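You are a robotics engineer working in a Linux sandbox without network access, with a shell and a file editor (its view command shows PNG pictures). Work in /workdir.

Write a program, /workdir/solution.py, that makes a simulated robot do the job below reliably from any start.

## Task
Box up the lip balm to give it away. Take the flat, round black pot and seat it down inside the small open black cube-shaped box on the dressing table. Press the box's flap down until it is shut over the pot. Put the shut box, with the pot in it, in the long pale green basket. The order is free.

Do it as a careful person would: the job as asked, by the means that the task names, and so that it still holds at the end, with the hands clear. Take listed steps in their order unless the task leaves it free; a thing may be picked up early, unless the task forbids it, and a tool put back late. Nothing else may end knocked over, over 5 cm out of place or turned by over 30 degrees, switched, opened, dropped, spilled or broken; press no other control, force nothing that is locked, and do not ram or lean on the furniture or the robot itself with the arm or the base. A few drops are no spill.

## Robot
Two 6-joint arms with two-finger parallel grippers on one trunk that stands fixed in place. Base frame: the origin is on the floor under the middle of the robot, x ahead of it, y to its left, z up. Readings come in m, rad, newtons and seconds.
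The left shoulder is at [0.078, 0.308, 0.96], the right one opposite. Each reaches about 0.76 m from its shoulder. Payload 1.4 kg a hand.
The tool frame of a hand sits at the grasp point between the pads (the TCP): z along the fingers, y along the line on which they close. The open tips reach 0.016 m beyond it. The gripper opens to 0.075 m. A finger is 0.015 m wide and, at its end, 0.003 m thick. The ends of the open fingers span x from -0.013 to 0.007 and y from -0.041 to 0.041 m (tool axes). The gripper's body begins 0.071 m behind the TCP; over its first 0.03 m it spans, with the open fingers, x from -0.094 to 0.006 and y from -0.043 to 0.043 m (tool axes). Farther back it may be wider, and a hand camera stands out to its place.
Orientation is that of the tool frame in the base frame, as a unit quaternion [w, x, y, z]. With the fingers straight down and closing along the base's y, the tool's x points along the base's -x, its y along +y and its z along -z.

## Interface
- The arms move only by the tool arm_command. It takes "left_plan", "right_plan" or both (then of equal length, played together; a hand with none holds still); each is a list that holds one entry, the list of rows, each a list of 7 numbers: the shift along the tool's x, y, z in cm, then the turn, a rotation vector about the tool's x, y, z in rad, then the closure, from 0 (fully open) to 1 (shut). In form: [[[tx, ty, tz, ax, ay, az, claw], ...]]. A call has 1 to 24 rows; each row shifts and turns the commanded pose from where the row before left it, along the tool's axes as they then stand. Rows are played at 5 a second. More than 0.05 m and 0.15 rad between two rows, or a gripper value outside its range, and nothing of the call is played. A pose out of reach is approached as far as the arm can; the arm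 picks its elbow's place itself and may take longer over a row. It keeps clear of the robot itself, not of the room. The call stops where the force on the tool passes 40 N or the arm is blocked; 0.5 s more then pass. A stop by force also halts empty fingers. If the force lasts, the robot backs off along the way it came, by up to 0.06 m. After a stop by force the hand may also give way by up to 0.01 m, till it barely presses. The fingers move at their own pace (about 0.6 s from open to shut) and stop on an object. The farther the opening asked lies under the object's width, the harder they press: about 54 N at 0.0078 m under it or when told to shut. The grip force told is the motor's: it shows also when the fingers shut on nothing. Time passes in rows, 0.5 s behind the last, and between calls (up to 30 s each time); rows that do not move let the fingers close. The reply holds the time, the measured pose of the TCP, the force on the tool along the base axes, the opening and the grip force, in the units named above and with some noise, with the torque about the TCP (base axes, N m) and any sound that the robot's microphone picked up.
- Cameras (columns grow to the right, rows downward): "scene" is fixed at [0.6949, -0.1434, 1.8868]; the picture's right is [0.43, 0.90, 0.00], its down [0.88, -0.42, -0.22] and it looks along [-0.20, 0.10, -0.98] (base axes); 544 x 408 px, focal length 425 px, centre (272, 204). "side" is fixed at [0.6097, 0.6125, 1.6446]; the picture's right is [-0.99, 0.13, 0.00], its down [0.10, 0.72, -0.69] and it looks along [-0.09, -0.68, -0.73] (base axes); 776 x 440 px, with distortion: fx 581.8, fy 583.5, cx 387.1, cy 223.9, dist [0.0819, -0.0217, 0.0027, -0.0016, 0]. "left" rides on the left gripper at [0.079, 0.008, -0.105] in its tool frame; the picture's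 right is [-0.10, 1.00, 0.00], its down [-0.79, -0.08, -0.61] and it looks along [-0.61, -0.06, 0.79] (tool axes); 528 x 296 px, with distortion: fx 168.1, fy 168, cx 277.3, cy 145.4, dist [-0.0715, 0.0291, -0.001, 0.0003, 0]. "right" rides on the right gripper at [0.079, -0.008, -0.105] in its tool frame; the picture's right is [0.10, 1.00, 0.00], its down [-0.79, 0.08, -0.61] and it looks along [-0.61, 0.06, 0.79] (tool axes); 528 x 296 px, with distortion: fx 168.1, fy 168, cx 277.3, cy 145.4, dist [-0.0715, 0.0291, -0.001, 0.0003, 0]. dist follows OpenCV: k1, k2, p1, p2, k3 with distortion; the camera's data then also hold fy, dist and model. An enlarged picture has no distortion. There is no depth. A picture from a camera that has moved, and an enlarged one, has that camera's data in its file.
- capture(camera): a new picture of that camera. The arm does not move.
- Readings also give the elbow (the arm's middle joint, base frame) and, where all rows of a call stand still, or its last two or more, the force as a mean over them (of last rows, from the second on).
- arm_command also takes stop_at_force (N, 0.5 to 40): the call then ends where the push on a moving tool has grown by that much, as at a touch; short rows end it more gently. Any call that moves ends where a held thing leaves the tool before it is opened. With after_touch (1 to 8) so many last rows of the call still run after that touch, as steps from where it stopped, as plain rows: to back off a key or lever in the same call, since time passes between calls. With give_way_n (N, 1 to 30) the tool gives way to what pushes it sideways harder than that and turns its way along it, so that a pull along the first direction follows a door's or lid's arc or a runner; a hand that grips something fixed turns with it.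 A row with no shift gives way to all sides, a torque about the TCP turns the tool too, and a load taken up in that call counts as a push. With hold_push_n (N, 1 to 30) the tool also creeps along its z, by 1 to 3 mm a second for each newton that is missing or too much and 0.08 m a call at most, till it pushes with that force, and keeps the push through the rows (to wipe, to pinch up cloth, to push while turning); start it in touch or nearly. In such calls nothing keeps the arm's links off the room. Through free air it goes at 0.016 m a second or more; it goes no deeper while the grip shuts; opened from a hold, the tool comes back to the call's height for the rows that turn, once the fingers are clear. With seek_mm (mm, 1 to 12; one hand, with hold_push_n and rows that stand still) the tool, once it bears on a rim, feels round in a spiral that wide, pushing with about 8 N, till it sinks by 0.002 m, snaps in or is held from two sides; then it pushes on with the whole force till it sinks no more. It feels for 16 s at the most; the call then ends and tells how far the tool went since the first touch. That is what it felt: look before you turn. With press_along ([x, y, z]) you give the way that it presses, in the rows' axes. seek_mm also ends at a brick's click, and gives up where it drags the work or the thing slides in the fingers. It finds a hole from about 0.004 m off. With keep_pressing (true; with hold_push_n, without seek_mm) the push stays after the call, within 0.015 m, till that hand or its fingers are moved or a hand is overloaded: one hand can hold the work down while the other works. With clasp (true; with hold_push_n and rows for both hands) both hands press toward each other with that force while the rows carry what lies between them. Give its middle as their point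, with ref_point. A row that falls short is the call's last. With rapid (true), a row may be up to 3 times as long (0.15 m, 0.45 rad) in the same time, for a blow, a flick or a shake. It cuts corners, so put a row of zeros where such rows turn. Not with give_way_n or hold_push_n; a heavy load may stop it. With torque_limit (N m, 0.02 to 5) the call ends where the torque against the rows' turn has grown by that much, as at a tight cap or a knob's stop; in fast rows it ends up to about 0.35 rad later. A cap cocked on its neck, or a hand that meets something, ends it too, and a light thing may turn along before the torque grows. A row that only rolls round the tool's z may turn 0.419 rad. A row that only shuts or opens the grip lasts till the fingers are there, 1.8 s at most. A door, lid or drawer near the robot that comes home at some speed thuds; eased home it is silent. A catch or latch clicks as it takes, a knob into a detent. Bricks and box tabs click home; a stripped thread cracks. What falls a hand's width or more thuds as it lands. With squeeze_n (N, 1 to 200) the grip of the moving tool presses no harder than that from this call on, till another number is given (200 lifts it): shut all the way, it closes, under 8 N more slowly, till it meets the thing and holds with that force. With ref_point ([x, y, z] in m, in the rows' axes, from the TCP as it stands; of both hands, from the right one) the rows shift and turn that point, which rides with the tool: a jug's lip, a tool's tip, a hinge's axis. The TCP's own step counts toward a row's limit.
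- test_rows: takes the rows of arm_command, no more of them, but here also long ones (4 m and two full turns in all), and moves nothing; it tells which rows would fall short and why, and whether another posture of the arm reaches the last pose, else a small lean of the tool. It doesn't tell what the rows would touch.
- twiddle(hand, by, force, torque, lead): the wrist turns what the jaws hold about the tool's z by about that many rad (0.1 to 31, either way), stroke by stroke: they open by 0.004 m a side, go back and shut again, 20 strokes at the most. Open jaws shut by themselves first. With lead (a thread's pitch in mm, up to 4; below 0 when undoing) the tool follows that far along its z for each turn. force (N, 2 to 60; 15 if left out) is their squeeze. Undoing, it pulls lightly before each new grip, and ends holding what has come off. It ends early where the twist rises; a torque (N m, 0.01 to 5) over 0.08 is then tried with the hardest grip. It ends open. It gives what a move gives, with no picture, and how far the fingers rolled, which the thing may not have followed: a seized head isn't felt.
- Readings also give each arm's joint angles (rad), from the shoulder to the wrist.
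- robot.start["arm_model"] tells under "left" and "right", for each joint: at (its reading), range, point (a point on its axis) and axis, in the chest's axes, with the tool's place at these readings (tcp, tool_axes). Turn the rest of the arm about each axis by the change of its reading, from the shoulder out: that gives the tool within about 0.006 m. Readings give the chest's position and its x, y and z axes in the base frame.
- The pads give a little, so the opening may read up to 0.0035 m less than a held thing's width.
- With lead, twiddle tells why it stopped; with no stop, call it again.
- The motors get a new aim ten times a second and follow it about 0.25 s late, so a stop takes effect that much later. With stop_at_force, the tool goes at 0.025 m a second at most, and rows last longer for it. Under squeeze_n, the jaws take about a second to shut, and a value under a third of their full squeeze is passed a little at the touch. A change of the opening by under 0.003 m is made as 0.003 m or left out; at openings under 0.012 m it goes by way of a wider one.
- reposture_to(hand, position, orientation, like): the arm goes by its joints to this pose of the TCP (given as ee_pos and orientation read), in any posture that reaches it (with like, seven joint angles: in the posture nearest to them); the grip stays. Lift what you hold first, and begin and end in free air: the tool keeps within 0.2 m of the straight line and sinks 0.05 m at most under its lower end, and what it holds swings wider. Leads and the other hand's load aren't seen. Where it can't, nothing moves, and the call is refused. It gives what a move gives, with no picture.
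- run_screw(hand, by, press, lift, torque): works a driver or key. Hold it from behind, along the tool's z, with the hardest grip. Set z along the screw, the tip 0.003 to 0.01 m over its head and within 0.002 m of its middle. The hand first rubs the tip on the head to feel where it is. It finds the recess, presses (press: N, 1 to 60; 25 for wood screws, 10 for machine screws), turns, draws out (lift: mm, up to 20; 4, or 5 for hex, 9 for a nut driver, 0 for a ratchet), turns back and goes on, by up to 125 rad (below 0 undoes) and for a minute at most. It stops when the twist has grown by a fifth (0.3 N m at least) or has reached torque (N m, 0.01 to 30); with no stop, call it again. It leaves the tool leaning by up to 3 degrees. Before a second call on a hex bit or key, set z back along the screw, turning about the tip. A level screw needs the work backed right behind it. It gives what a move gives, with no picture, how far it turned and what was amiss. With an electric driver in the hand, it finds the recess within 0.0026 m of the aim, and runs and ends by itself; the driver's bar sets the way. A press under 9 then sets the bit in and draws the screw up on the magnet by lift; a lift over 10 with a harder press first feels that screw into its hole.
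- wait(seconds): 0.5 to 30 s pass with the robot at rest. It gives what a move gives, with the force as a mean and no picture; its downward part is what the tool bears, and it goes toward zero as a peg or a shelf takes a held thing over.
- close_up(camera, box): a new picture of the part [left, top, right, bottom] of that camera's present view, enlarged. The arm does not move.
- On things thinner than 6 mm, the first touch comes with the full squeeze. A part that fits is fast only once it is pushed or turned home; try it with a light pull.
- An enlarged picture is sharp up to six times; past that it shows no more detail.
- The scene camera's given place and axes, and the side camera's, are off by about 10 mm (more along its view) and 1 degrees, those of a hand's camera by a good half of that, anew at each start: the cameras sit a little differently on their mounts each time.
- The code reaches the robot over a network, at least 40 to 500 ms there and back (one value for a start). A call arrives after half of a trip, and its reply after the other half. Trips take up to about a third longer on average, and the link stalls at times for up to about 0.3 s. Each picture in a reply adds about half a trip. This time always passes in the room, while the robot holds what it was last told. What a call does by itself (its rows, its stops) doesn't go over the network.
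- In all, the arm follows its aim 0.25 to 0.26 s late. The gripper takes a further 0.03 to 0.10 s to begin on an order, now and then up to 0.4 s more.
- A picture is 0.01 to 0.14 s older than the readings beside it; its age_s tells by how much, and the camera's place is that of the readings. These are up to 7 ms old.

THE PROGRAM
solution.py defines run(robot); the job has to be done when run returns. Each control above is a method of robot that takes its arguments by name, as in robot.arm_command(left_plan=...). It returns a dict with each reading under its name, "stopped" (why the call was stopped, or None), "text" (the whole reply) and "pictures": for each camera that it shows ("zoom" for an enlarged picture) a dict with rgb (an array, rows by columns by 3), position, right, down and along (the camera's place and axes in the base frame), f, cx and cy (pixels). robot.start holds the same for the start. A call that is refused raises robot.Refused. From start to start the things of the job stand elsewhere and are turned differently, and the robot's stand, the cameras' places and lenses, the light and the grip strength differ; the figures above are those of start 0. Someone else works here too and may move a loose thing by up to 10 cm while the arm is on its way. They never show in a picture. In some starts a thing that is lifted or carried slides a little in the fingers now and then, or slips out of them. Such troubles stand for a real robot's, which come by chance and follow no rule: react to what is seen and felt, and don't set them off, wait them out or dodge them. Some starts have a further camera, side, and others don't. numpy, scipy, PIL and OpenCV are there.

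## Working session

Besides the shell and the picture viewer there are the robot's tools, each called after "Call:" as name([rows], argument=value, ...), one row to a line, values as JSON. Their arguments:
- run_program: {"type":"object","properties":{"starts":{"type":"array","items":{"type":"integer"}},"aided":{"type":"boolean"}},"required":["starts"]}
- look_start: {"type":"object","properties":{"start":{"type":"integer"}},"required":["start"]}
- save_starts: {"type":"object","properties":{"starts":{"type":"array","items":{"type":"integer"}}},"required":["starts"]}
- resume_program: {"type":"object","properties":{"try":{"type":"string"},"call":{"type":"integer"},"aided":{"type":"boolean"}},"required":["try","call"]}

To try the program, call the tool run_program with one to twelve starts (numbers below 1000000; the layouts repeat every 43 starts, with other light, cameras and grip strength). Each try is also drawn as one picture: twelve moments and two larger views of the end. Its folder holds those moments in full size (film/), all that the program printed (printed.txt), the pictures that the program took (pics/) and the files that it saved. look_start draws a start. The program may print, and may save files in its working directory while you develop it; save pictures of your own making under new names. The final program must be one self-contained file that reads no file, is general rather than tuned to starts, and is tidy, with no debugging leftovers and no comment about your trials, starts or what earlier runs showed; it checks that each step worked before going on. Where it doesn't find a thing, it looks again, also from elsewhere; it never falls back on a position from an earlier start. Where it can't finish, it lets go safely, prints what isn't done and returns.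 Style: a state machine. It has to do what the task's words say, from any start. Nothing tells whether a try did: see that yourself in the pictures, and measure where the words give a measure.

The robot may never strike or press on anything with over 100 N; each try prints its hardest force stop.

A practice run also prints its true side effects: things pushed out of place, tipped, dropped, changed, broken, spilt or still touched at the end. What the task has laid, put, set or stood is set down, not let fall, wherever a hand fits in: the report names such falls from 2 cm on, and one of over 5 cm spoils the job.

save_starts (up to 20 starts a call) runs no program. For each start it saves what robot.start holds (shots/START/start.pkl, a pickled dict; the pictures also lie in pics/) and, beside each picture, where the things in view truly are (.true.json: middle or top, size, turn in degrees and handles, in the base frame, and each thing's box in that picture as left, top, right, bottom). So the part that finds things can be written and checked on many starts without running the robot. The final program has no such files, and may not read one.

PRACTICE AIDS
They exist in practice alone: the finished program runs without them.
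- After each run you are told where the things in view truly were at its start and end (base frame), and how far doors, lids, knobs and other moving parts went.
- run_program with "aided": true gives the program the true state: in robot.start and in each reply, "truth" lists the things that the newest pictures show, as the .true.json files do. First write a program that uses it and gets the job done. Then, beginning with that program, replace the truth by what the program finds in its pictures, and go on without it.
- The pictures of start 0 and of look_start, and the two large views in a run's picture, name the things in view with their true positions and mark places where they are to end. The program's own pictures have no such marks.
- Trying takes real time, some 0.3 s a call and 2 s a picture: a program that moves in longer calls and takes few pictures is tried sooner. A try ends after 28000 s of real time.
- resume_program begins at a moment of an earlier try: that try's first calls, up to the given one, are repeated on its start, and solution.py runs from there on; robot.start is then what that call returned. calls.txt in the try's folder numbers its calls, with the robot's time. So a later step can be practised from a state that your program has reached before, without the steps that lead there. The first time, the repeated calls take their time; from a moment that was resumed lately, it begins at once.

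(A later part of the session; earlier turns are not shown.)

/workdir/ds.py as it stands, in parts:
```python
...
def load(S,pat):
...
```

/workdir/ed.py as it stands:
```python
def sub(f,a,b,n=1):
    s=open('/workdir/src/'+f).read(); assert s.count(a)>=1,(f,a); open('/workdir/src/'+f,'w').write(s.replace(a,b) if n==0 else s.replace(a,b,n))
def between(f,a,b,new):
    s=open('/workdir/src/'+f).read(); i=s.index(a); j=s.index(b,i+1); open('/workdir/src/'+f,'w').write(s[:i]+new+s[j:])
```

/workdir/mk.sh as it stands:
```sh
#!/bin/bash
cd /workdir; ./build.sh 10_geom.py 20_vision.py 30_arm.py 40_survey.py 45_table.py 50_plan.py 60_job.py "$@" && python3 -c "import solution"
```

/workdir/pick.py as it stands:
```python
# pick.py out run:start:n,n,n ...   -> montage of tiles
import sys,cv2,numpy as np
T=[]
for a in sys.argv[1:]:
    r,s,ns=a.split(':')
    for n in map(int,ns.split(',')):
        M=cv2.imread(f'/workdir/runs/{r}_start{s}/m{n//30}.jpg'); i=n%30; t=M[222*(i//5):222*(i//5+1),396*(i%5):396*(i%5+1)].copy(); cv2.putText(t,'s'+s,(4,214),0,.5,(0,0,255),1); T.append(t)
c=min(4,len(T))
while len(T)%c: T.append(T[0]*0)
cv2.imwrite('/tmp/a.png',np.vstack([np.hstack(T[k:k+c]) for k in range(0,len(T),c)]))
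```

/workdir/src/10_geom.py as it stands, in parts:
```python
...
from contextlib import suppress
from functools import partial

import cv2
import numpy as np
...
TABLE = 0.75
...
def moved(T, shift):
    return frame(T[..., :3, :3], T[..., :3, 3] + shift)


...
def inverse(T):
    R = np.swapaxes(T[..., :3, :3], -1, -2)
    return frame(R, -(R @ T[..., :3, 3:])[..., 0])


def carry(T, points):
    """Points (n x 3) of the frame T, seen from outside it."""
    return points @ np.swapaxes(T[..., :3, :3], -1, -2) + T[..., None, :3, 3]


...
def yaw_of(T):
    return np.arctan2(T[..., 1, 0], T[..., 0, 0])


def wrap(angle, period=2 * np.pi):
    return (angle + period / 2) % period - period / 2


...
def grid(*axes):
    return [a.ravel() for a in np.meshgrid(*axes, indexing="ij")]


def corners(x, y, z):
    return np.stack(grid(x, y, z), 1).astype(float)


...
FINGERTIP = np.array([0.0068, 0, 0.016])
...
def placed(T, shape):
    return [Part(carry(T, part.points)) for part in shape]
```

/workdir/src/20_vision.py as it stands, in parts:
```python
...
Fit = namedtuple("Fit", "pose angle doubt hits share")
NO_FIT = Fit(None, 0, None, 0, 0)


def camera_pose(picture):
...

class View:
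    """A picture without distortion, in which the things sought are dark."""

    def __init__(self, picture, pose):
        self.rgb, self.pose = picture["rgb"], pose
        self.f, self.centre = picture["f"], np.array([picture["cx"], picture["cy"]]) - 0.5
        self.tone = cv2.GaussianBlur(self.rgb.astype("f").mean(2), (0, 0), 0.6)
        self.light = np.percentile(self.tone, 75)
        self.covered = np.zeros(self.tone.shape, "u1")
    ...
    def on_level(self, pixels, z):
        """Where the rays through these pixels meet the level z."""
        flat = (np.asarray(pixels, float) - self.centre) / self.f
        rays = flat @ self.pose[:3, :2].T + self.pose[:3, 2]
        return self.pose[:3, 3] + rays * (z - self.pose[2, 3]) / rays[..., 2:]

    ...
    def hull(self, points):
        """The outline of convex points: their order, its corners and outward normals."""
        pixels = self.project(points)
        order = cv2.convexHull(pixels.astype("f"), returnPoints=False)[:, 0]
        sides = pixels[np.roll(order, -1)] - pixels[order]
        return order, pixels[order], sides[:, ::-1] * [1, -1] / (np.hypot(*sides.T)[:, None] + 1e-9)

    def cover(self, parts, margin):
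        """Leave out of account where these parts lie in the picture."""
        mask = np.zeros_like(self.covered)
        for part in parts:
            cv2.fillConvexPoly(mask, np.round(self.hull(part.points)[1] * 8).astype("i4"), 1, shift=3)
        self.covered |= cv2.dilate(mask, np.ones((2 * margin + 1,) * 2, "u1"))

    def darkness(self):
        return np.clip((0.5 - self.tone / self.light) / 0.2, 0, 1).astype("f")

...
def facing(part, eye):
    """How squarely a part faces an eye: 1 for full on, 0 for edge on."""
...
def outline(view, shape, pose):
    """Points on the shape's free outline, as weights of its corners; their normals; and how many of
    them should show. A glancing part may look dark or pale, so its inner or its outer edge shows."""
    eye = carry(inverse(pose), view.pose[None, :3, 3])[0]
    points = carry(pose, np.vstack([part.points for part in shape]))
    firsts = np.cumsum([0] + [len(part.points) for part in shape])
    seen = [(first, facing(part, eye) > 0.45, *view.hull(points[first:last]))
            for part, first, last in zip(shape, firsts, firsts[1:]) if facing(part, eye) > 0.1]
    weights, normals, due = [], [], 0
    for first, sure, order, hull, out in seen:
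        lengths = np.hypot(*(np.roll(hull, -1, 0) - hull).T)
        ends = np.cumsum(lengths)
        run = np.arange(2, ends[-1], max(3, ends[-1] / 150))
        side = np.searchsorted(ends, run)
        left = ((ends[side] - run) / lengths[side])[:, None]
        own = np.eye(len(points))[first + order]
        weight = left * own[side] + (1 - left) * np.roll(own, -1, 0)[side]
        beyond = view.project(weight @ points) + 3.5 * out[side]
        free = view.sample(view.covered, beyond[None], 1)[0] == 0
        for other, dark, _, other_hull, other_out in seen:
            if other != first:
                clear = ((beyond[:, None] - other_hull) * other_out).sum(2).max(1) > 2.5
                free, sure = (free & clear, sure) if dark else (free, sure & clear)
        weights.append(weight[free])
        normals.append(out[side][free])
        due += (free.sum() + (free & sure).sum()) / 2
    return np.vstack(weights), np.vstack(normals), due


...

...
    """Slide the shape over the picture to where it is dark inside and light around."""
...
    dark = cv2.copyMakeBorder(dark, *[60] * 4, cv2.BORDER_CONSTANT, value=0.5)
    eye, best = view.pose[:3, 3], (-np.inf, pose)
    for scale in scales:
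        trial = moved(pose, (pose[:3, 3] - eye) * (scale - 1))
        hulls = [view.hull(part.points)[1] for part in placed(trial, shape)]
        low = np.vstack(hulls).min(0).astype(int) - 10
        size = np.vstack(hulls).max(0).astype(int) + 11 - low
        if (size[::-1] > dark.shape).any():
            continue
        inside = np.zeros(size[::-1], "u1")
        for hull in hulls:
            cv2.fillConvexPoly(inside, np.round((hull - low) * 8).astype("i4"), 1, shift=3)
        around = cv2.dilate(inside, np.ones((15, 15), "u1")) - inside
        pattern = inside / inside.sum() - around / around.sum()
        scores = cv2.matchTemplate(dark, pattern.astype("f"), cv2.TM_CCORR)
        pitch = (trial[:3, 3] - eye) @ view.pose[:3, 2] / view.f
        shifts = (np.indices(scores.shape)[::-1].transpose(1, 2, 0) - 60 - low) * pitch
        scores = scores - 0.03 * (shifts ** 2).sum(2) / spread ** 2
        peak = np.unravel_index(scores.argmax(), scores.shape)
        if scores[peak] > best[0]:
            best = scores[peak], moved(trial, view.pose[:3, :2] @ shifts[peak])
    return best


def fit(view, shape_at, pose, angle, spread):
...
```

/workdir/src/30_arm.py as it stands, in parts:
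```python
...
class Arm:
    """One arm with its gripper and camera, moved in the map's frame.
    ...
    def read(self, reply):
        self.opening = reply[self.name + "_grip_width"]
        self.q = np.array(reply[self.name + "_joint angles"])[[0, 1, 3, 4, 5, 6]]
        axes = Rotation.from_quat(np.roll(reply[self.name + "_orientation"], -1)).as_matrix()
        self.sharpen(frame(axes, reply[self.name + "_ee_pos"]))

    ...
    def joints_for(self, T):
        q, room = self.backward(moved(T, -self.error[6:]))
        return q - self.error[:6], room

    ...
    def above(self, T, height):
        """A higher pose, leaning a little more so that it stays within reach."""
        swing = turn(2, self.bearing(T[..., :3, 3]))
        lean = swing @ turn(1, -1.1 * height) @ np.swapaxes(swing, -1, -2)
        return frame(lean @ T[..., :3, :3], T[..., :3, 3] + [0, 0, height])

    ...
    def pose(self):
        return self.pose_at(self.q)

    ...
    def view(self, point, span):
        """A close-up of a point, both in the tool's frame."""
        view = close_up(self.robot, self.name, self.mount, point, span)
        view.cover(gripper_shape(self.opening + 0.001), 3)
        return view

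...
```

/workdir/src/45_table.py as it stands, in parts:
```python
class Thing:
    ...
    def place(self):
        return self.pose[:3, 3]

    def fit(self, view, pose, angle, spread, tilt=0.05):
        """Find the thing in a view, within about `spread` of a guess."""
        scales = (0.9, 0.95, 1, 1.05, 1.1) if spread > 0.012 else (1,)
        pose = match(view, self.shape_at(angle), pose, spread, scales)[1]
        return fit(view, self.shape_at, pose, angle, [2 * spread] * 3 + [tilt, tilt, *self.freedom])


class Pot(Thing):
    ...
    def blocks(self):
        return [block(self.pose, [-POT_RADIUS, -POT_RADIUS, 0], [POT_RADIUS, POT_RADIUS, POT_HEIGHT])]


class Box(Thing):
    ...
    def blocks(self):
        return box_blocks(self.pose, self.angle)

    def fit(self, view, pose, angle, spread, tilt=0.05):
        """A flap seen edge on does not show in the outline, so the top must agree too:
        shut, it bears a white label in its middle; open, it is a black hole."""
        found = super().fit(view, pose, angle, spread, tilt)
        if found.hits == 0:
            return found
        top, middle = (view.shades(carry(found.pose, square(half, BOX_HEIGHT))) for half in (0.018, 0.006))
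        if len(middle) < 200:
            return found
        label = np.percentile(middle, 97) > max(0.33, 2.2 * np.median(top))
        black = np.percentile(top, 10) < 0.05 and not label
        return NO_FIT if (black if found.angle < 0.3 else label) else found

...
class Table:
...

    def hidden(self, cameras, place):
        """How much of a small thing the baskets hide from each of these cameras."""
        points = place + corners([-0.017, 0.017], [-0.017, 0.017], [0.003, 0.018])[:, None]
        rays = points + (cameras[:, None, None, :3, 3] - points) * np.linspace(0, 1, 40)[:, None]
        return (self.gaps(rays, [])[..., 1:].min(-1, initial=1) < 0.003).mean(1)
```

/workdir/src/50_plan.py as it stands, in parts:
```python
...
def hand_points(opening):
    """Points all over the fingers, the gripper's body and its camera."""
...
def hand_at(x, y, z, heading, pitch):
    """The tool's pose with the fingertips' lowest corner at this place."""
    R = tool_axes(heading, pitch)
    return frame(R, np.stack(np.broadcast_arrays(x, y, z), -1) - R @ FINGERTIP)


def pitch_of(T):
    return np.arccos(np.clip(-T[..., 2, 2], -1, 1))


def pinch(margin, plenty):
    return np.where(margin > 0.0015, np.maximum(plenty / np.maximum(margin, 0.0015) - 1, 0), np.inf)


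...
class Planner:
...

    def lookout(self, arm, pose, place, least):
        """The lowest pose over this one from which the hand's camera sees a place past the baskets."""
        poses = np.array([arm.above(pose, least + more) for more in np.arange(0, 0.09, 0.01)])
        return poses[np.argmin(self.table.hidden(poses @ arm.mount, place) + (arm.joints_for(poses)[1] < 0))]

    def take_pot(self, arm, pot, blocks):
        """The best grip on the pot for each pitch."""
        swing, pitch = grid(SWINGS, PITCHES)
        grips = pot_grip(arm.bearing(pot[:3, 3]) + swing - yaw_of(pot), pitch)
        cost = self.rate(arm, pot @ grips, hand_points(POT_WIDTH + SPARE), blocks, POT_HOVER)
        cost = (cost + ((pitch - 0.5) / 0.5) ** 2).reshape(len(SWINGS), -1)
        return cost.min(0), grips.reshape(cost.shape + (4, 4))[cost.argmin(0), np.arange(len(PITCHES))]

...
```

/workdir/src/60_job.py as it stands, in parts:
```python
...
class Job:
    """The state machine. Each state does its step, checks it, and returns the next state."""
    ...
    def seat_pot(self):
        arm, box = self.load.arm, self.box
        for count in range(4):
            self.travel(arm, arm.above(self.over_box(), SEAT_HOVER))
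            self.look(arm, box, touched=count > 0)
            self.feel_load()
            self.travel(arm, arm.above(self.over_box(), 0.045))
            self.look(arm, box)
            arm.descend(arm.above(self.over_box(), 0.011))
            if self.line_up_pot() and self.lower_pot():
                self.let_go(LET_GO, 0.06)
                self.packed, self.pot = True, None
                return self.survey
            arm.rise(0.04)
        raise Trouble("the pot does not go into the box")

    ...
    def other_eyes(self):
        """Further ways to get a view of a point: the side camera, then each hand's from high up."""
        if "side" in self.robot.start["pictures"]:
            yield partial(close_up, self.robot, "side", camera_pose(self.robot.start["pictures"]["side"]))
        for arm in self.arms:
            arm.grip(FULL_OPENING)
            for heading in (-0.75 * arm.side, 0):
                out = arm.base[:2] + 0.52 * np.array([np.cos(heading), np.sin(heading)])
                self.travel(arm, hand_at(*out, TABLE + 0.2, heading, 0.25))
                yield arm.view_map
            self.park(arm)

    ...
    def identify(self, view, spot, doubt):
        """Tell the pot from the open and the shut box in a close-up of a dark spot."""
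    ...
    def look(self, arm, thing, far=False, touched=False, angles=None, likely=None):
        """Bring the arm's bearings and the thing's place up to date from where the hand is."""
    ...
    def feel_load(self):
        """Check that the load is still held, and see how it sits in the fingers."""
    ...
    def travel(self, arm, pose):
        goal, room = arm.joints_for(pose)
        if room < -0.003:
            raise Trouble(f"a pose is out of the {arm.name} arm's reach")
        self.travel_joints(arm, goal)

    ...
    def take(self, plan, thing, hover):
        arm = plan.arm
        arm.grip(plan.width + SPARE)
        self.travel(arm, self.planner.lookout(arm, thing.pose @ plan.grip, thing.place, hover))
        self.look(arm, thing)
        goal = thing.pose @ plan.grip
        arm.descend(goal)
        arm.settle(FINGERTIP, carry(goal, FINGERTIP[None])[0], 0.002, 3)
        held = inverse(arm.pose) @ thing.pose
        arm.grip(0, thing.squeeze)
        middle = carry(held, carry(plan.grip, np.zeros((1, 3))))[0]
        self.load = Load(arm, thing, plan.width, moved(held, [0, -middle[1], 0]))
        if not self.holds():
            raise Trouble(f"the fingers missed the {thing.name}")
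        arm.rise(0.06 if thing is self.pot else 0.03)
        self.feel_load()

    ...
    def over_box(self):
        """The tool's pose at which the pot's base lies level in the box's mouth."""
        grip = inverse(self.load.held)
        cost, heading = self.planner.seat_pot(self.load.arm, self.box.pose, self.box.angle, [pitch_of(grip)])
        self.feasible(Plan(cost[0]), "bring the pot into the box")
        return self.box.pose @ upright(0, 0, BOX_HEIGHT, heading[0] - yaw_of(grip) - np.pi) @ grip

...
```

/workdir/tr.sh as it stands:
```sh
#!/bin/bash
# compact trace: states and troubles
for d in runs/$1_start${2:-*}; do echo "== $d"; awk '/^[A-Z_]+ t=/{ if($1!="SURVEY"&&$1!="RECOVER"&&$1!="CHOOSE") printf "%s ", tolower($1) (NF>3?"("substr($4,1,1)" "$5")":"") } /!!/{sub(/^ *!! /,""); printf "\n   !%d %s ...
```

```bash
cd /workdir; ./tr.sh 016; for s in 2 5 6; do echo "=== $s"; n=$(grep -n '!!' runs/016_start$s/out.txt | head -1 | cut -d: -f1); sed -n "$((n-14)),$((n+8))p" runs/016_start$s/out.txt | cut -c1-200; done
```

```text
== runs/016_start1
get_bearings move_box(r 15.5) fetch_pot(l 0.4) seat_pot shut_flap(r 0.7) deliver(r 2.3) search finish Done: the pot is in the shut box, and the box is in the green basket.
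== runs/016_start2
get_bearings move_box(r 6.3) fetch_pot(l 2.0) seat_pot 
   !62 Unseen in seat_pot: the left camera does not find the box
fetch_pot(l 2.0) seat_pot 
   !90 Unseen in seat_pot: the left camera does not find the box
fetch_pot(l 2.0) seat_pot 
give_up Not done: put the pot in the box; shut the flap; put the box in the green basket
== runs/016_start3
get_bearings move_box(r 3.3) fetch_pot(l 0.0) seat_pot shut_flap(r 0.5) deliver(r 0.5) finish Done: the pot is in the shut box, and the box is in the green basket.
== runs/016_start5
get_bearings move_box(r 15.7) fetch_pot(l 4.8) 
   !49 Unseen in take: the left camera does not find the pot
fetch_pot(l 4.8) 
   !66 Unseen in take: the left camera does not find the pot
move_box(r 4.8) fetch_pot(l 0.0) seat_pot shut_flap(l 0.5) deliver(r 2.0) search 
   !174 Trouble in search: a pose is out of the left arm's reach
search 
   !186 Trouble in search: a pose is out of the left arm's reach
search 
give_up Not done: put the box in the green basket. Last, a pose is out of the left arm's
== runs/016_start6
get_bearings move_box(r 15.1) fetch_pot(l 3.8) 
   !49 Unseen in take: the left camera does not find the pot
fetch_pot(l 3.8) 
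   !66 Unseen in take: the left camera does not find the pot
fetch_pot(l 3.8) 
give_up Not done: put the pot in the box; shut the flap; put the box in the green basket
== runs/016_start8
get_bearings move_box(r 13.1) move_box(r 3.0) fetch_pot(l 0.0) seat_pot shut_flap(r 0.5) deliver(r 0.5) finish Done: the pot is in the shut box, and the box is in the green basket.
=== 2
FETCH_POT t=103 real=132 left 2.0 w=0.037
    #19 l box 1.10 hits 213 fl 105 sd [0.3 0.2 0.3]
      miss [-0.2 -0.1 -0.5 -0.8  0.5 -0.9] yaw -75
    #20 l pot 0.95 hits 144 fl 0 sd [0.6 0.2 0.4]
      miss [ 4.2  4.2 -2.7  0.2 -1.1  0. ] yaw 0
  take pot p50 sw0 tip [-1.5  0.3 16. ]
    #21 l pot 0.96 hits 135 fl 0 sd [0.5 0.2 0.2]
      miss [ 2.6 -0.3  0.2  0.5  0.7  0. ] yaw -0
      settle False [-0.2  0.3 -0.4] calls 1
    #22 held 0.84 0.84 0.85 0.83 0.82 hits 120 fl 0 sd [0.5 0.2 0. ]
      slid [-2.4  0.3  1.2 -0.8  0.4  0. ] tip [ 0.5 -0.2 14.3] pitch 50 w 35.8 pot=([0.578, 0.201, 0.82], -90.0, 3) box=([0.514, -0.002, 0.77], -165.0, 0) flap=105.0
SEAT_POT t=142 real=162 
  over_box p50 sw-20 hinge rel -22
    #23 l box 0.26 hits 37 fl 105 sd [1.6 0.6 1.5]
  !! Unseen in seat_pot: the left camera does not find the box
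RECOVER t=145 real=168 
  set_down [578.2 199.9 752. ] p50 sw-1 cost 0.0 tilt 0
  let_go at [579.8 197.1 753.6] in box [-176.   113.8    3.6]
SURVEY t=159 real=183 
    filled 0.278
    filled 0.040
    filled 0.040
    #24 scene 0.36 0.27 0.14 0.35 0.26 0.12 hits 66 fl 105 sd [1.  2.4 4.9]
=== 5
    filled 0.270
    filled 0.035
    #13 scene 0.47 0.25 0.42 0.49 0.38 0.32 hits 83 fl 105 sd [1.6 1.8 6.2]
    #14 scene 1.23 0.42 0.61 0.84 0.70 0.17 hits 191 fl 105 sd [0.6 0.3 1.9]
    #15 scene 0.09 0.10 0.09 0.10 0.10 1.08 hits 143 fl 0 sd [0.2 0.7 2.8]
  pot [646.8 195.  752. ] box (array([575.5, -95.4, 750. ]), 29, 105, array([123.2,  42.5,  60.6,  84.1])) packed False shut False | pot=([0.63, 0.2, 0.764], -90.0, 0) box=([0.562, -0.093, 0.77], -60.
CHOOSE t=92 real=101 
FETCH_POT t=92 real=109 left 4.8 w=0.037
    #16 l box 1.18 hits 220 fl 104 sd [0.2 0.3 0.3]
      miss [-0.9 -3.1 -0.8 -0.4  0.4  0.6] yaw 29
    #17 l pot 0.97 hits 150 fl 0 sd [0.5 0.2 0.4]
      miss [-1.3  6.6 -4.3  0.8 -0.9 -0. ] yaw -0
  take pot p55 sw10 tip [-1.5 -0.  16. ]
    #18 l pot 0.01 hits 1 fl 0 sd [16.   1.1 16. ]
  !! Unseen in take: the left camera does not find the pot
RECOVER t=116 real=129 
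SURVEY t=116 real=129 
    filled 0.271
    filled 0.035
    #19 scene 0.46 0.25 0.40 0.46 0.40 0.37 hits 78 fl 104 sd [2.3 2.  7.7]
    #20 scene 1.22 0.43 0.61 0.86 0.70 0.17 hits 189 fl 105 sd [0.6 0.3 1.9]
    #21 scene 0.11 0.10 0.10 0.10 0.11 1.08 hits 143 fl 0 sd [0.2 0.7 2.8]
  pot [646.9 195.  752. ] box (array([575.5, -95.4, 750. ]), 29, 104, array([121.9,  42.6,  60.8,  85.6])) packed False shut False | pot=([0.63, 0.2, 0.764], -90.0, 0) box=([0.562, -0.093, 0.77], -60.
=== 6
    filled 0.264
    filled 0.037
    #13 scene 0.29 0.27 0.26 0.33 0.27 0.10 hits 61 fl 104 sd [3.4 2.7 5.6]
    #14 scene 1.50 0.78 0.66 1.23 1.11 0.35 hits 257 fl 106 sd [0.3 0.5 1.8]
    #15 scene 0.12 0.10 0.06 0.14 0.24 1.07 hits 129 fl 0 sd [1.  1.  2.9]
  pot [676.9 267.4 752. ] box (array([593.8, -41.3, 750. ]), -92, 105, array([150.3,  78.3,  66.1, 122.6])) packed False shut False | pot=([0.68, 0.25, 0.764], -90.0, 0) box=([0.597, -0.057, 0.77], 17
CHOOSE t=101 real=116 
FETCH_POT t=101 real=118 left 3.8 w=0.037
    #16 l box 1.09 hits 206 fl 104 sd [0.2 0.3 0.3]
      miss [ 1.4  0.3  1.3 -0.  -0.  -0.3] yaw -92
    #17 l pot 0.98 hits 150 fl 0 sd [0.6 0.1 0.4]
      miss [ 1.7  4.3 -1.6  0.3 -1.5 -0. ] yaw 0
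  take pot p55 sw0 tip [-1.5  0.1 16. ]
    #18 l pot 0.06 hits 8 fl 0 sd [1.9 0.4 3. ]
  !! Unseen in take: the left camera does not find the pot
RECOVER t=123 real=137 
SURVEY t=123 real=137 
    filled 0.265
    filled 0.037
    #19 scene 0.29 0.27 0.26 0.34 0.28 0.11 hits 62 fl 103 sd [2.9 2.4 4.8]
    #20 scene 1.48 0.78 0.66 1.23 1.09 0.36 hits 253 fl 106 sd [0.3 0.5 1.8]
    #21 scene 0.13 0.11 0.07 0.14 0.19 1.07 hits 129 fl 0 sd [1.  1.  2.9]
  pot [676.9 267.4 752. ] box (array([593.8, -41.3, 750. ]), -92, 104, array([148. ,  78. ,  66.1, 122.6])) packed False shut False | pot=([0.68, 0.25, 0.764], -90.0, 0) box=([0.597, -0.057, 0.77], 17
```

```bash
cd /workdir && sed -n '/let_go at/,$p' runs/016_start5/out.txt | sed -n '/DELIVER/,$p' | grep -v filled | sed -n 12,30p | cut -c1-200; sed -n '/DELIVER/,$p' runs/016_start1/out.txt | grep -v filled | tail -14 | cut -c1-200
```

```text
    #55 r basket 0.85 hits 115 fl 0 sd [0.2 0.4 0.4]
      miss [-3.8 -2.6 -0.7  0.4 -0.   0. ] yaw 11
    #56 held 0.89 0.86 1.01 0.84 0.50 hits 143 fl -2 sd [0.3 0.5 0.2]
      slid [-0.1  0.5 -0.3  0.7  0.3  0.2] tip [-0.2 -0.6 24. ] pitch 26 w 42.9 pot=([0.575, -0.274, 0.833], 110.0, 5) box=([0.573, -0.276, 0.84], 102.0, 5) flap=-0.0
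  set_down [ 581.7 -283.3  752. ] p26 sw-81 cost 1.4 tilt 0
  let_go at [ 585.6 -282.3  755.6] in box [ 0.  -0.   3.6]
SURVEY t=369 real=410 
    #57 scene 0.56 0.55 0.43 0.52 0.57 0.17 hits 119 fl -8 sd [0.5 0.7 2.8]
    #58 scene 0.48 0.25 0.41 0.47 0.39 0.23 hits 82 fl 105 sd [1.6 1.5 5.5]
  pot None box None packed True shut True | pot=([0.572, -0.278, 0.766], 110.0, 0) box=([0.571, -0.279, 0.773], 102.0, 0) flap=-0.0
SEARCH t=377 real=418 
    #59 scene 0.32 0.25 0.28 0.24 0.19 0.07 hits 50 fl 105 sd [1.  4.8 3.5]
    #60 scene 0.47 0.54 0.36 0.45 0.33 0.11 hits 103 fl 98 sd [0.3 1.3 2.9]
    #61 scene 0.43 0.18 0.15 0.16 0.24 0.09 hits 82 fl 105 sd [1.4 0.6 3.3]
  pot None box None packed True shut True | pot=([0.572, -0.278, 0.766], 110.0, 0) box=([0.571, -0.279, 0.773], 102.0, 0) flap=-0.0
  !! Trouble in search: a pose is out of the left arm's reach
RECOVER t=384 real=427 
SURVEY t=384 real=427 
    #62 scene 0.56 0.56 0.44 0.52 0.44 0.17 hits 99 fl 110 sd [0.7 0.7 2.9]
  set_down [ 604.5 -426.3  752. ] p37 sw-60 cost 1.4 tilt 0
  let_go at [ 608.4 -427.1  753.1] in box [-0.   0.   1.1]
SURVEY t=234 real=263 
    #41 scene 0.41 0.29 0.29 0.37 0.38 0.11 hits 68 fl 105 sd [1.8 2.3 4.3]
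    #42 scene 0.37 0.23 0.35 0.35 0.28 0.08 hits 59 fl 105 sd [1.2 3.2 4.8]
  pot None box None packed True shut True | pot=([0.6, -0.419, 0.766], -164.0, 0) box=([0.599, -0.418, 0.773], -163.0, 0) flap=-0.0
SEARCH t=242 real=273 
    #43 scene 0.03 0.05 0.14 0.06 0.09 0.12 hits 24 fl 104 sd [2.1 8.5 5. ]
    #44 scene 0.54 0.23 0.58 0.63 0.65 0.07 hits 158 fl 0 sd [0.9 0.6 1.6]
    #45 scene 0.04 0.03 0.04 0.03 0.05 0.11 hits 17 fl 0 sd [11.2 15.6 12.7]
    #46 scene 0.65 0.17 0.60 0.63 0.52 0.08 hits 126 fl 105 sd [0.6 1.  1.7]
  pot None box (array([ 604. , -417.7,  752. ]), 18, 0, False) packed True shut True | pot=([0.6, -0.419, 0.766], -164.0, 0) box=([0.599, -0.418, 0.773], -163.0, 0) flap=-0.0
FINISH t=242 real=281 
Done: the pot is in the shut box, and the box is in the green basket.
```

```bash
cd /workdir && python3 pick.py 016:2:23,21 016:5:18,57,60,56 016:6:18 016:1:41,42,44,46,40
```

```text
(no output)
```

View /tmp/a.png

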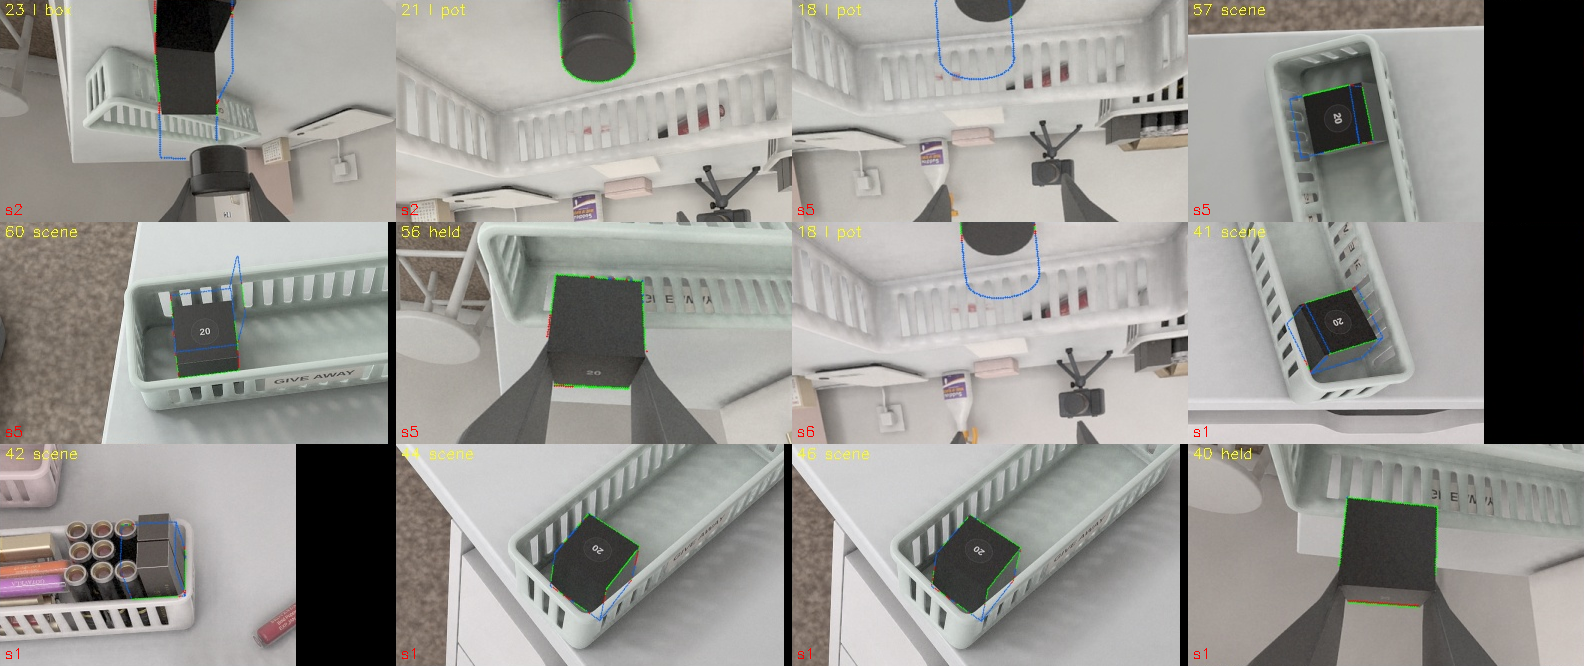

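```bash
cd /workdir && python3 - <<'EOF'
from ed import *
G,V,A,S,T,P,J='10_geom.py','20_vision.py','30_arm.py','40_survey.py','45_table.py','50_plan.py','60_job.py'
between(V,'def match(','def fit(','''def match(view, shape, pose, spread, scales=(1,)):
    """Slide the shape over the picture to where it is dark inside and light around."""
    dark = np.where(view.covered, 0.5, view.darkness()).astype("f")
    eye, best = view.pose[:3, 3], (-np.inf, pose)
    sure = [facing(part, carry(inverse(pose), eye[None])[0]) > DARK_FACING for part in shape]
    for scale in scales:
        trial = moved(pose, (pose[:3, 3] - eye) * (scale - 1))
        hulls = [np.clip(view.hull(part.points)[1], -500, 1300) for part in placed(trial, shape)]
        low = np.vstack(hulls).min(0).astype(int) - 10
        size = np.vstack(hulls).max(0).astype(int) + 11 - low
        whole = painted(size[::-1], [hull - low for hull in hulls])
        inside = painted(size[::-1], [hull - low for hull in compress(hulls, sure)])
        around = cv2.dilate(whole, np.ones((15, 15), "u1")) - whole
        pattern = inside / max(inside.sum(), 1) - around / around.sum()
        pixel = max((trial[:3, 3] - eye) @ view.pose[:3, 2], 0.03) / view.f
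        reach = int(3 * spread / pixel)
        window = cv2.warpAffine(dark, np.c_[np.eye(2), reach - low], (size + 2 * reach).tolist(), borderValue=0.5)
        scores = cv2.matchTemplate(window, pattern.astype("f"), cv2.TM_CCORR)
        shifts = (np.indices(scores.shape)[::-1].transpose(1, 2, 0) - reach) * pixel
        scores = scores - 0.03 * (shifts ** 2).sum(2) / spread ** 2
        peak = np.unravel_index(scores.argmax(), scores.shape)
        if scores[peak] > best[0]:
            best = scores[peak], moved(trial, view.pose[:3, :2] @ shifts[peak])
    return best


''')
sub(V,'''        mask = np.zeros_like(self.covered)
        for part in parts:
            cv2.fillConvexPoly(mask, np.round(self.hull(part.points)[1] * 8).astype("i4"), 1, shift=3)
''','''        mask = painted(self.tone.shape, [self.hull(part.points)[1] for part in parts])
''')
sub(V,'''class View:''','''def painted(size, polygons):
    mask = np.zeros(size, "u1")
    for polygon in polygons:
        cv2.fillConvexPoly(mask, np.round(polygon * 8).astype("i4"), 1, shift=3)
    return mask


class View:''')
sub(V,'facing(part, eye) > 0.45','facing(part, eye) > DARK_FACING')
sub(V,'''NO_FIT = Fit(None, 0, None, 0, 0)
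''','''NO_FIT = Fit(None, 0, None, 0, 0)
DARK_FACING = 0.45
''')
sub(G,'from functools import partial\n','from functools import partial\nfrom itertools import compress\n')
sub(T,'''        return NO_FIT if (black if found.angle < 0.3 else label) else found''','''        if black if found.angle < 0.3 else label:
            return NO_FIT
        return found._replace(share=found.share + 0.3 * label)''')
between(T,'    def hidden(','\n        return (self.gaps','''    def hidden(self, cameras, place):
        """How much of a small thing is behind a basket's wall or out of view, for each of these cameras."""
        points = place + corners([-0.017, 0.017], [-0.017, 0.017], [0.003, 0.018])
        x, y, z = carry(inverse(cameras), points).T
        rays = points[:, None] + (cameras[:, None, None, :3, 3] - points[:, None]) * np.linspace(0, 1, 40)[:, None]
        walled = self.gaps(rays, [])[..., 1:].min(-1, initial=1) < 0.003
        return (walled | ((abs(x) > 1.3 * z) | (abs(y) > 0.82 * z)).T).mean(1)
#CUT''')
s=open('src/'+T).read(); open('src/'+T,'w').write(s[:s.index('#CUT')])
between(P,'    def lookout(','    def take_pot','''    def lookout(self, arm, pose, place, hover, blocks):
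        """A pose over this one, and much like it, from which the hand's camera has a clear view of a place."""
        up, back, nod = grid(np.linspace(0, 0.075, 6), np.linspace(0, 0.06, 5), np.linspace(0, 0.48, 7))
        over, heading = arm.above(pose, hover), yaw_of(pose) + np.pi
        x, y, z = carry(over, FINGERTIP[None])[0]
        poses = hand_at(x - back * np.cos(heading), y - back * np.sin(heading), z + up, heading, pitch_of(over) - nod)
        joints, room = arm.joints_for(poses)
        gaps = self.table.gaps(carry(poses, hand_points(arm.opening)), blocks)
        cost = abs(joints - arm.joints_for(pose)[0]).sum(1) + 4 * self.table.hidden(poses @ arm.mount, place)
        return poses[np.argmin(cost + pinch(room, 0.003) + pinch(gaps, 0.004).sum(1))]

''')
sub(J,'''        self.travel(arm, self.planner.lookout(arm, thing.pose @ plan.grip, thing.place, hover))
        self.look(arm, thing)
        goal = thing.pose @ plan.grip
''','''        self.travel(arm, self.planner.lookout(arm, thing.pose @ plan.grip, thing.place, hover, self.blocks()))
        self.look(arm, thing)
        goal = thing.pose @ plan.grip
        if np.linalg.norm(arm.pose[:2, 3] - goal[:2, 3]) > 0.012 or pitch_of(arm.pose) < pitch_of(goal) - 0.03:
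            self.travel(arm, arm.above(goal, hover))
''')
sub(J,'''            self.look(arm, box, touched=count > 0)
            self.feel_load()
            self.travel(arm, arm.above(self.over_box(), 0.045))
            self.look(arm, box)
''','''            self.feel_load()
            self.travel(arm, arm.above(self.over_box(), 0.04))
            self.look(arm, box, far=count == 0, touched=count > 0)
''')
sub(J,'arm.base[:2] + 0.52 *','arm.base[:2] + 0.45 *')
sub(J,'hand_at(*out, TABLE + 0.2, heading, 0.25)','hand_at(*out, TABLE + 0.19, heading, 0.3)')
EOF
./mk.sh; cat > t_id2.py <<'EOF'
import sys,solution as S,ds,types,numpy as np
np.set_printoptions(precision=2,suppress=True,linewidth=200)
R={}; seen=set()
for e in ds.load(S,sys.argv[1]):
    if e['tag']!='scene': continue
    v=e['view'](); h,w=v.tone.shape; spot=v.on_level([[w/2,h/2]],S.TABLE+.025)[0]-[0,0,.025]; T=e['truth']
    if 'lip balm box' not in T: continue
    d={k:np.linalg.norm(spot[:2]-T[k]['centre'][:2]) for k in('lip balm box','lip balm pot') if k in T}
    shut=T['lip balm box flap']['now']<5; inb=T['lip balm box']['centre'][2]>.772
    kind=('basket' if inb else 'shut' if shut else 'box') if d['lip balm box']<.06 else 'pot' if d.get('lip balm pot',1)<.06 else 'other'
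    key=(e['run'],kind,tuple(np.round(spot[:2]/.02)),d.get('lip balm pot',1)<.06)
    if key in seen or (len(sys.argv)>2 and kind not in sys.argv[2]): continue
    seen.add(key)
    j=types.SimpleNamespace(last_box=None,shut=shut,table=types.SimpleNamespace(floor_at=lambda p:.75,basket=types.SimpleNamespace(holds=lambda p:kind=='basket')))
    s=S.Job.identify(j,v,spot,0); got=s.thing.name+('0' if s.thing.angle==0 and s.thing.name=='box' else '')
    ye=abs(np.degrees(S.wrap(S.yaw_of(s.thing.pose)-np.radians(T['lip balm box']['yaw']+90),np.pi/2 if shut else 2*np.pi))) if s.share and kind in('box','shut','basket') else 0
    R.setdefault(kind,[]).append((s.share,ye))
    if kind=='basket' or (kind!='other' and got!={'box':'box','shut':'box0','pot':'pot'}[kind]) or ye>8 or (kind=='other' and s.share>.55): print(e['run'],e['n'],kind,got,'%.2f yaw %.0f'%(s.share,ye))
for k in R: a=np.array(R[k]); print(k,len(a),np.sort(a[:,0])[[0,len(a)//2,-1]])
EOF
(python3 t_id2.py '016_*' > /tmp/o2 & python3 t_id2.py '01[45]_*'; wait; cat /tmp/o2); python3 - <<'EOF'
import solution as S,pickle,numpy as np,types
rb=types.SimpleNamespace(start=pickle.load(open('shots/0/start.pkl','rb')))
a=S.Arm(rb,'left')
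for r in(.4,.45,.5):
  print(r,[[round(float(a.joints_for(S.hand_at(*(a.base[:2]+r*np.array([np.cos(h),np.sin(h)])),S.TABLE+z,h,p))[1]),3) for p in(0,.15,.3,.45)] for z in(.15,.19,.23) for h in(-.75,)])
EOF
```

```text
014_start4 33 basket box0 1.14 yaw 1
015_start0 35 basket box0 0.90 yaw 0
015_start2 3 other box0 0.76 yaw 0
015_start2 14 box box 1.23 yaw 90
015_start2 51 box box 1.15 yaw 179
015_start8 12 box box 1.24 yaw 91
other 17 [0.   0.36 0.76]
box 28 [0.75 1.15 1.45]
pot 10 [0.87 1.07 1.09]
basket 2 [0.9  1.14 1.14]
shut 12 [1.27 1.3  1.63]
016_start1 41 basket box0 1.10 yaw 1
016_start1 44 basket box0 0.99 yaw 0
016_start1 46 basket box0 0.97 yaw 0
016_start2 3 other box0 0.77 yaw 0
016_start2 16 box box 1.28 yaw 180
016_start2 18 box box 1.31 yaw 180
016_start3 42 basket box0 1.30 yaw 0
016_start5 57 basket box0 1.31 yaw 1
016_start5 60 basket box0 0.65 yaw 0
016_start8 13 box box 1.28 yaw 92
016_start8 16 box box 1.32 yaw 92
016_start8 49 basket box0 1.33 yaw 1
other 12 [0.   0.37 0.77]
box 21 [0.85 1.23 1.5 ]
pot 7 [0.87 1.05 1.09]
shut 4 [1.12 1.29 1.43]
basket 7 [0.65 1.1  1.33]
0.4 [[0.029, 0.073, 0.108, 0.145], [-0.006, 0.047, 0.087, 0.122], [-0.056, 0.011, 0.062, 0.097]]
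0.45 [[-0.047, 0.028, 0.064, 0.101], [-0.06, 0.007, 0.044, 0.081], [-0.073, -0.052, 0.023, 0.058]]
0.5 [[-0.053, -0.018, 0.018, 0.056], [-0.068, -0.035, 0.001, 0.038], [-0.085, -0.053, -0.02, 0.017]]
```

```bash
cd /workdir && ls && wc -l src/*.py x_log.py && cat mk.sh && cat tr.sh
```

```text
build.sh
cal0.py
cal1.py
ds.py
dump.py
ed.py
fit0.py
fits.pkl
kin.py
lay.py
lib0.py
lib1.py
m.py
mk.sh
mont.py
pick.py
pics
rect.py
runs
shots
solution.py
src
src_015
start0
t_fit.py
t_hand.py
t_id.py
t_id2.py
t_lid.py
t_lid2.py
t_plan.py
t_survey.py
t_w.py
tr.sh
v
  186 src/10_geom.py
  182 src/20_vision.py
  229 src/30_arm.py
   86 src/40_survey.py
  151 src/45_table.py
  236 src/50_plan.py
  456 src/60_job.py
   21 src/x_dev.py
   75 src/x_exp1.py
   51 src/x_exp2.py
   42 src/x_exp3.py
   16 src/x_exp4.py
   92 src/x_log.py
   34 src/x_util.py
 1857 totalwc: x_log.py: No such file or directory
```

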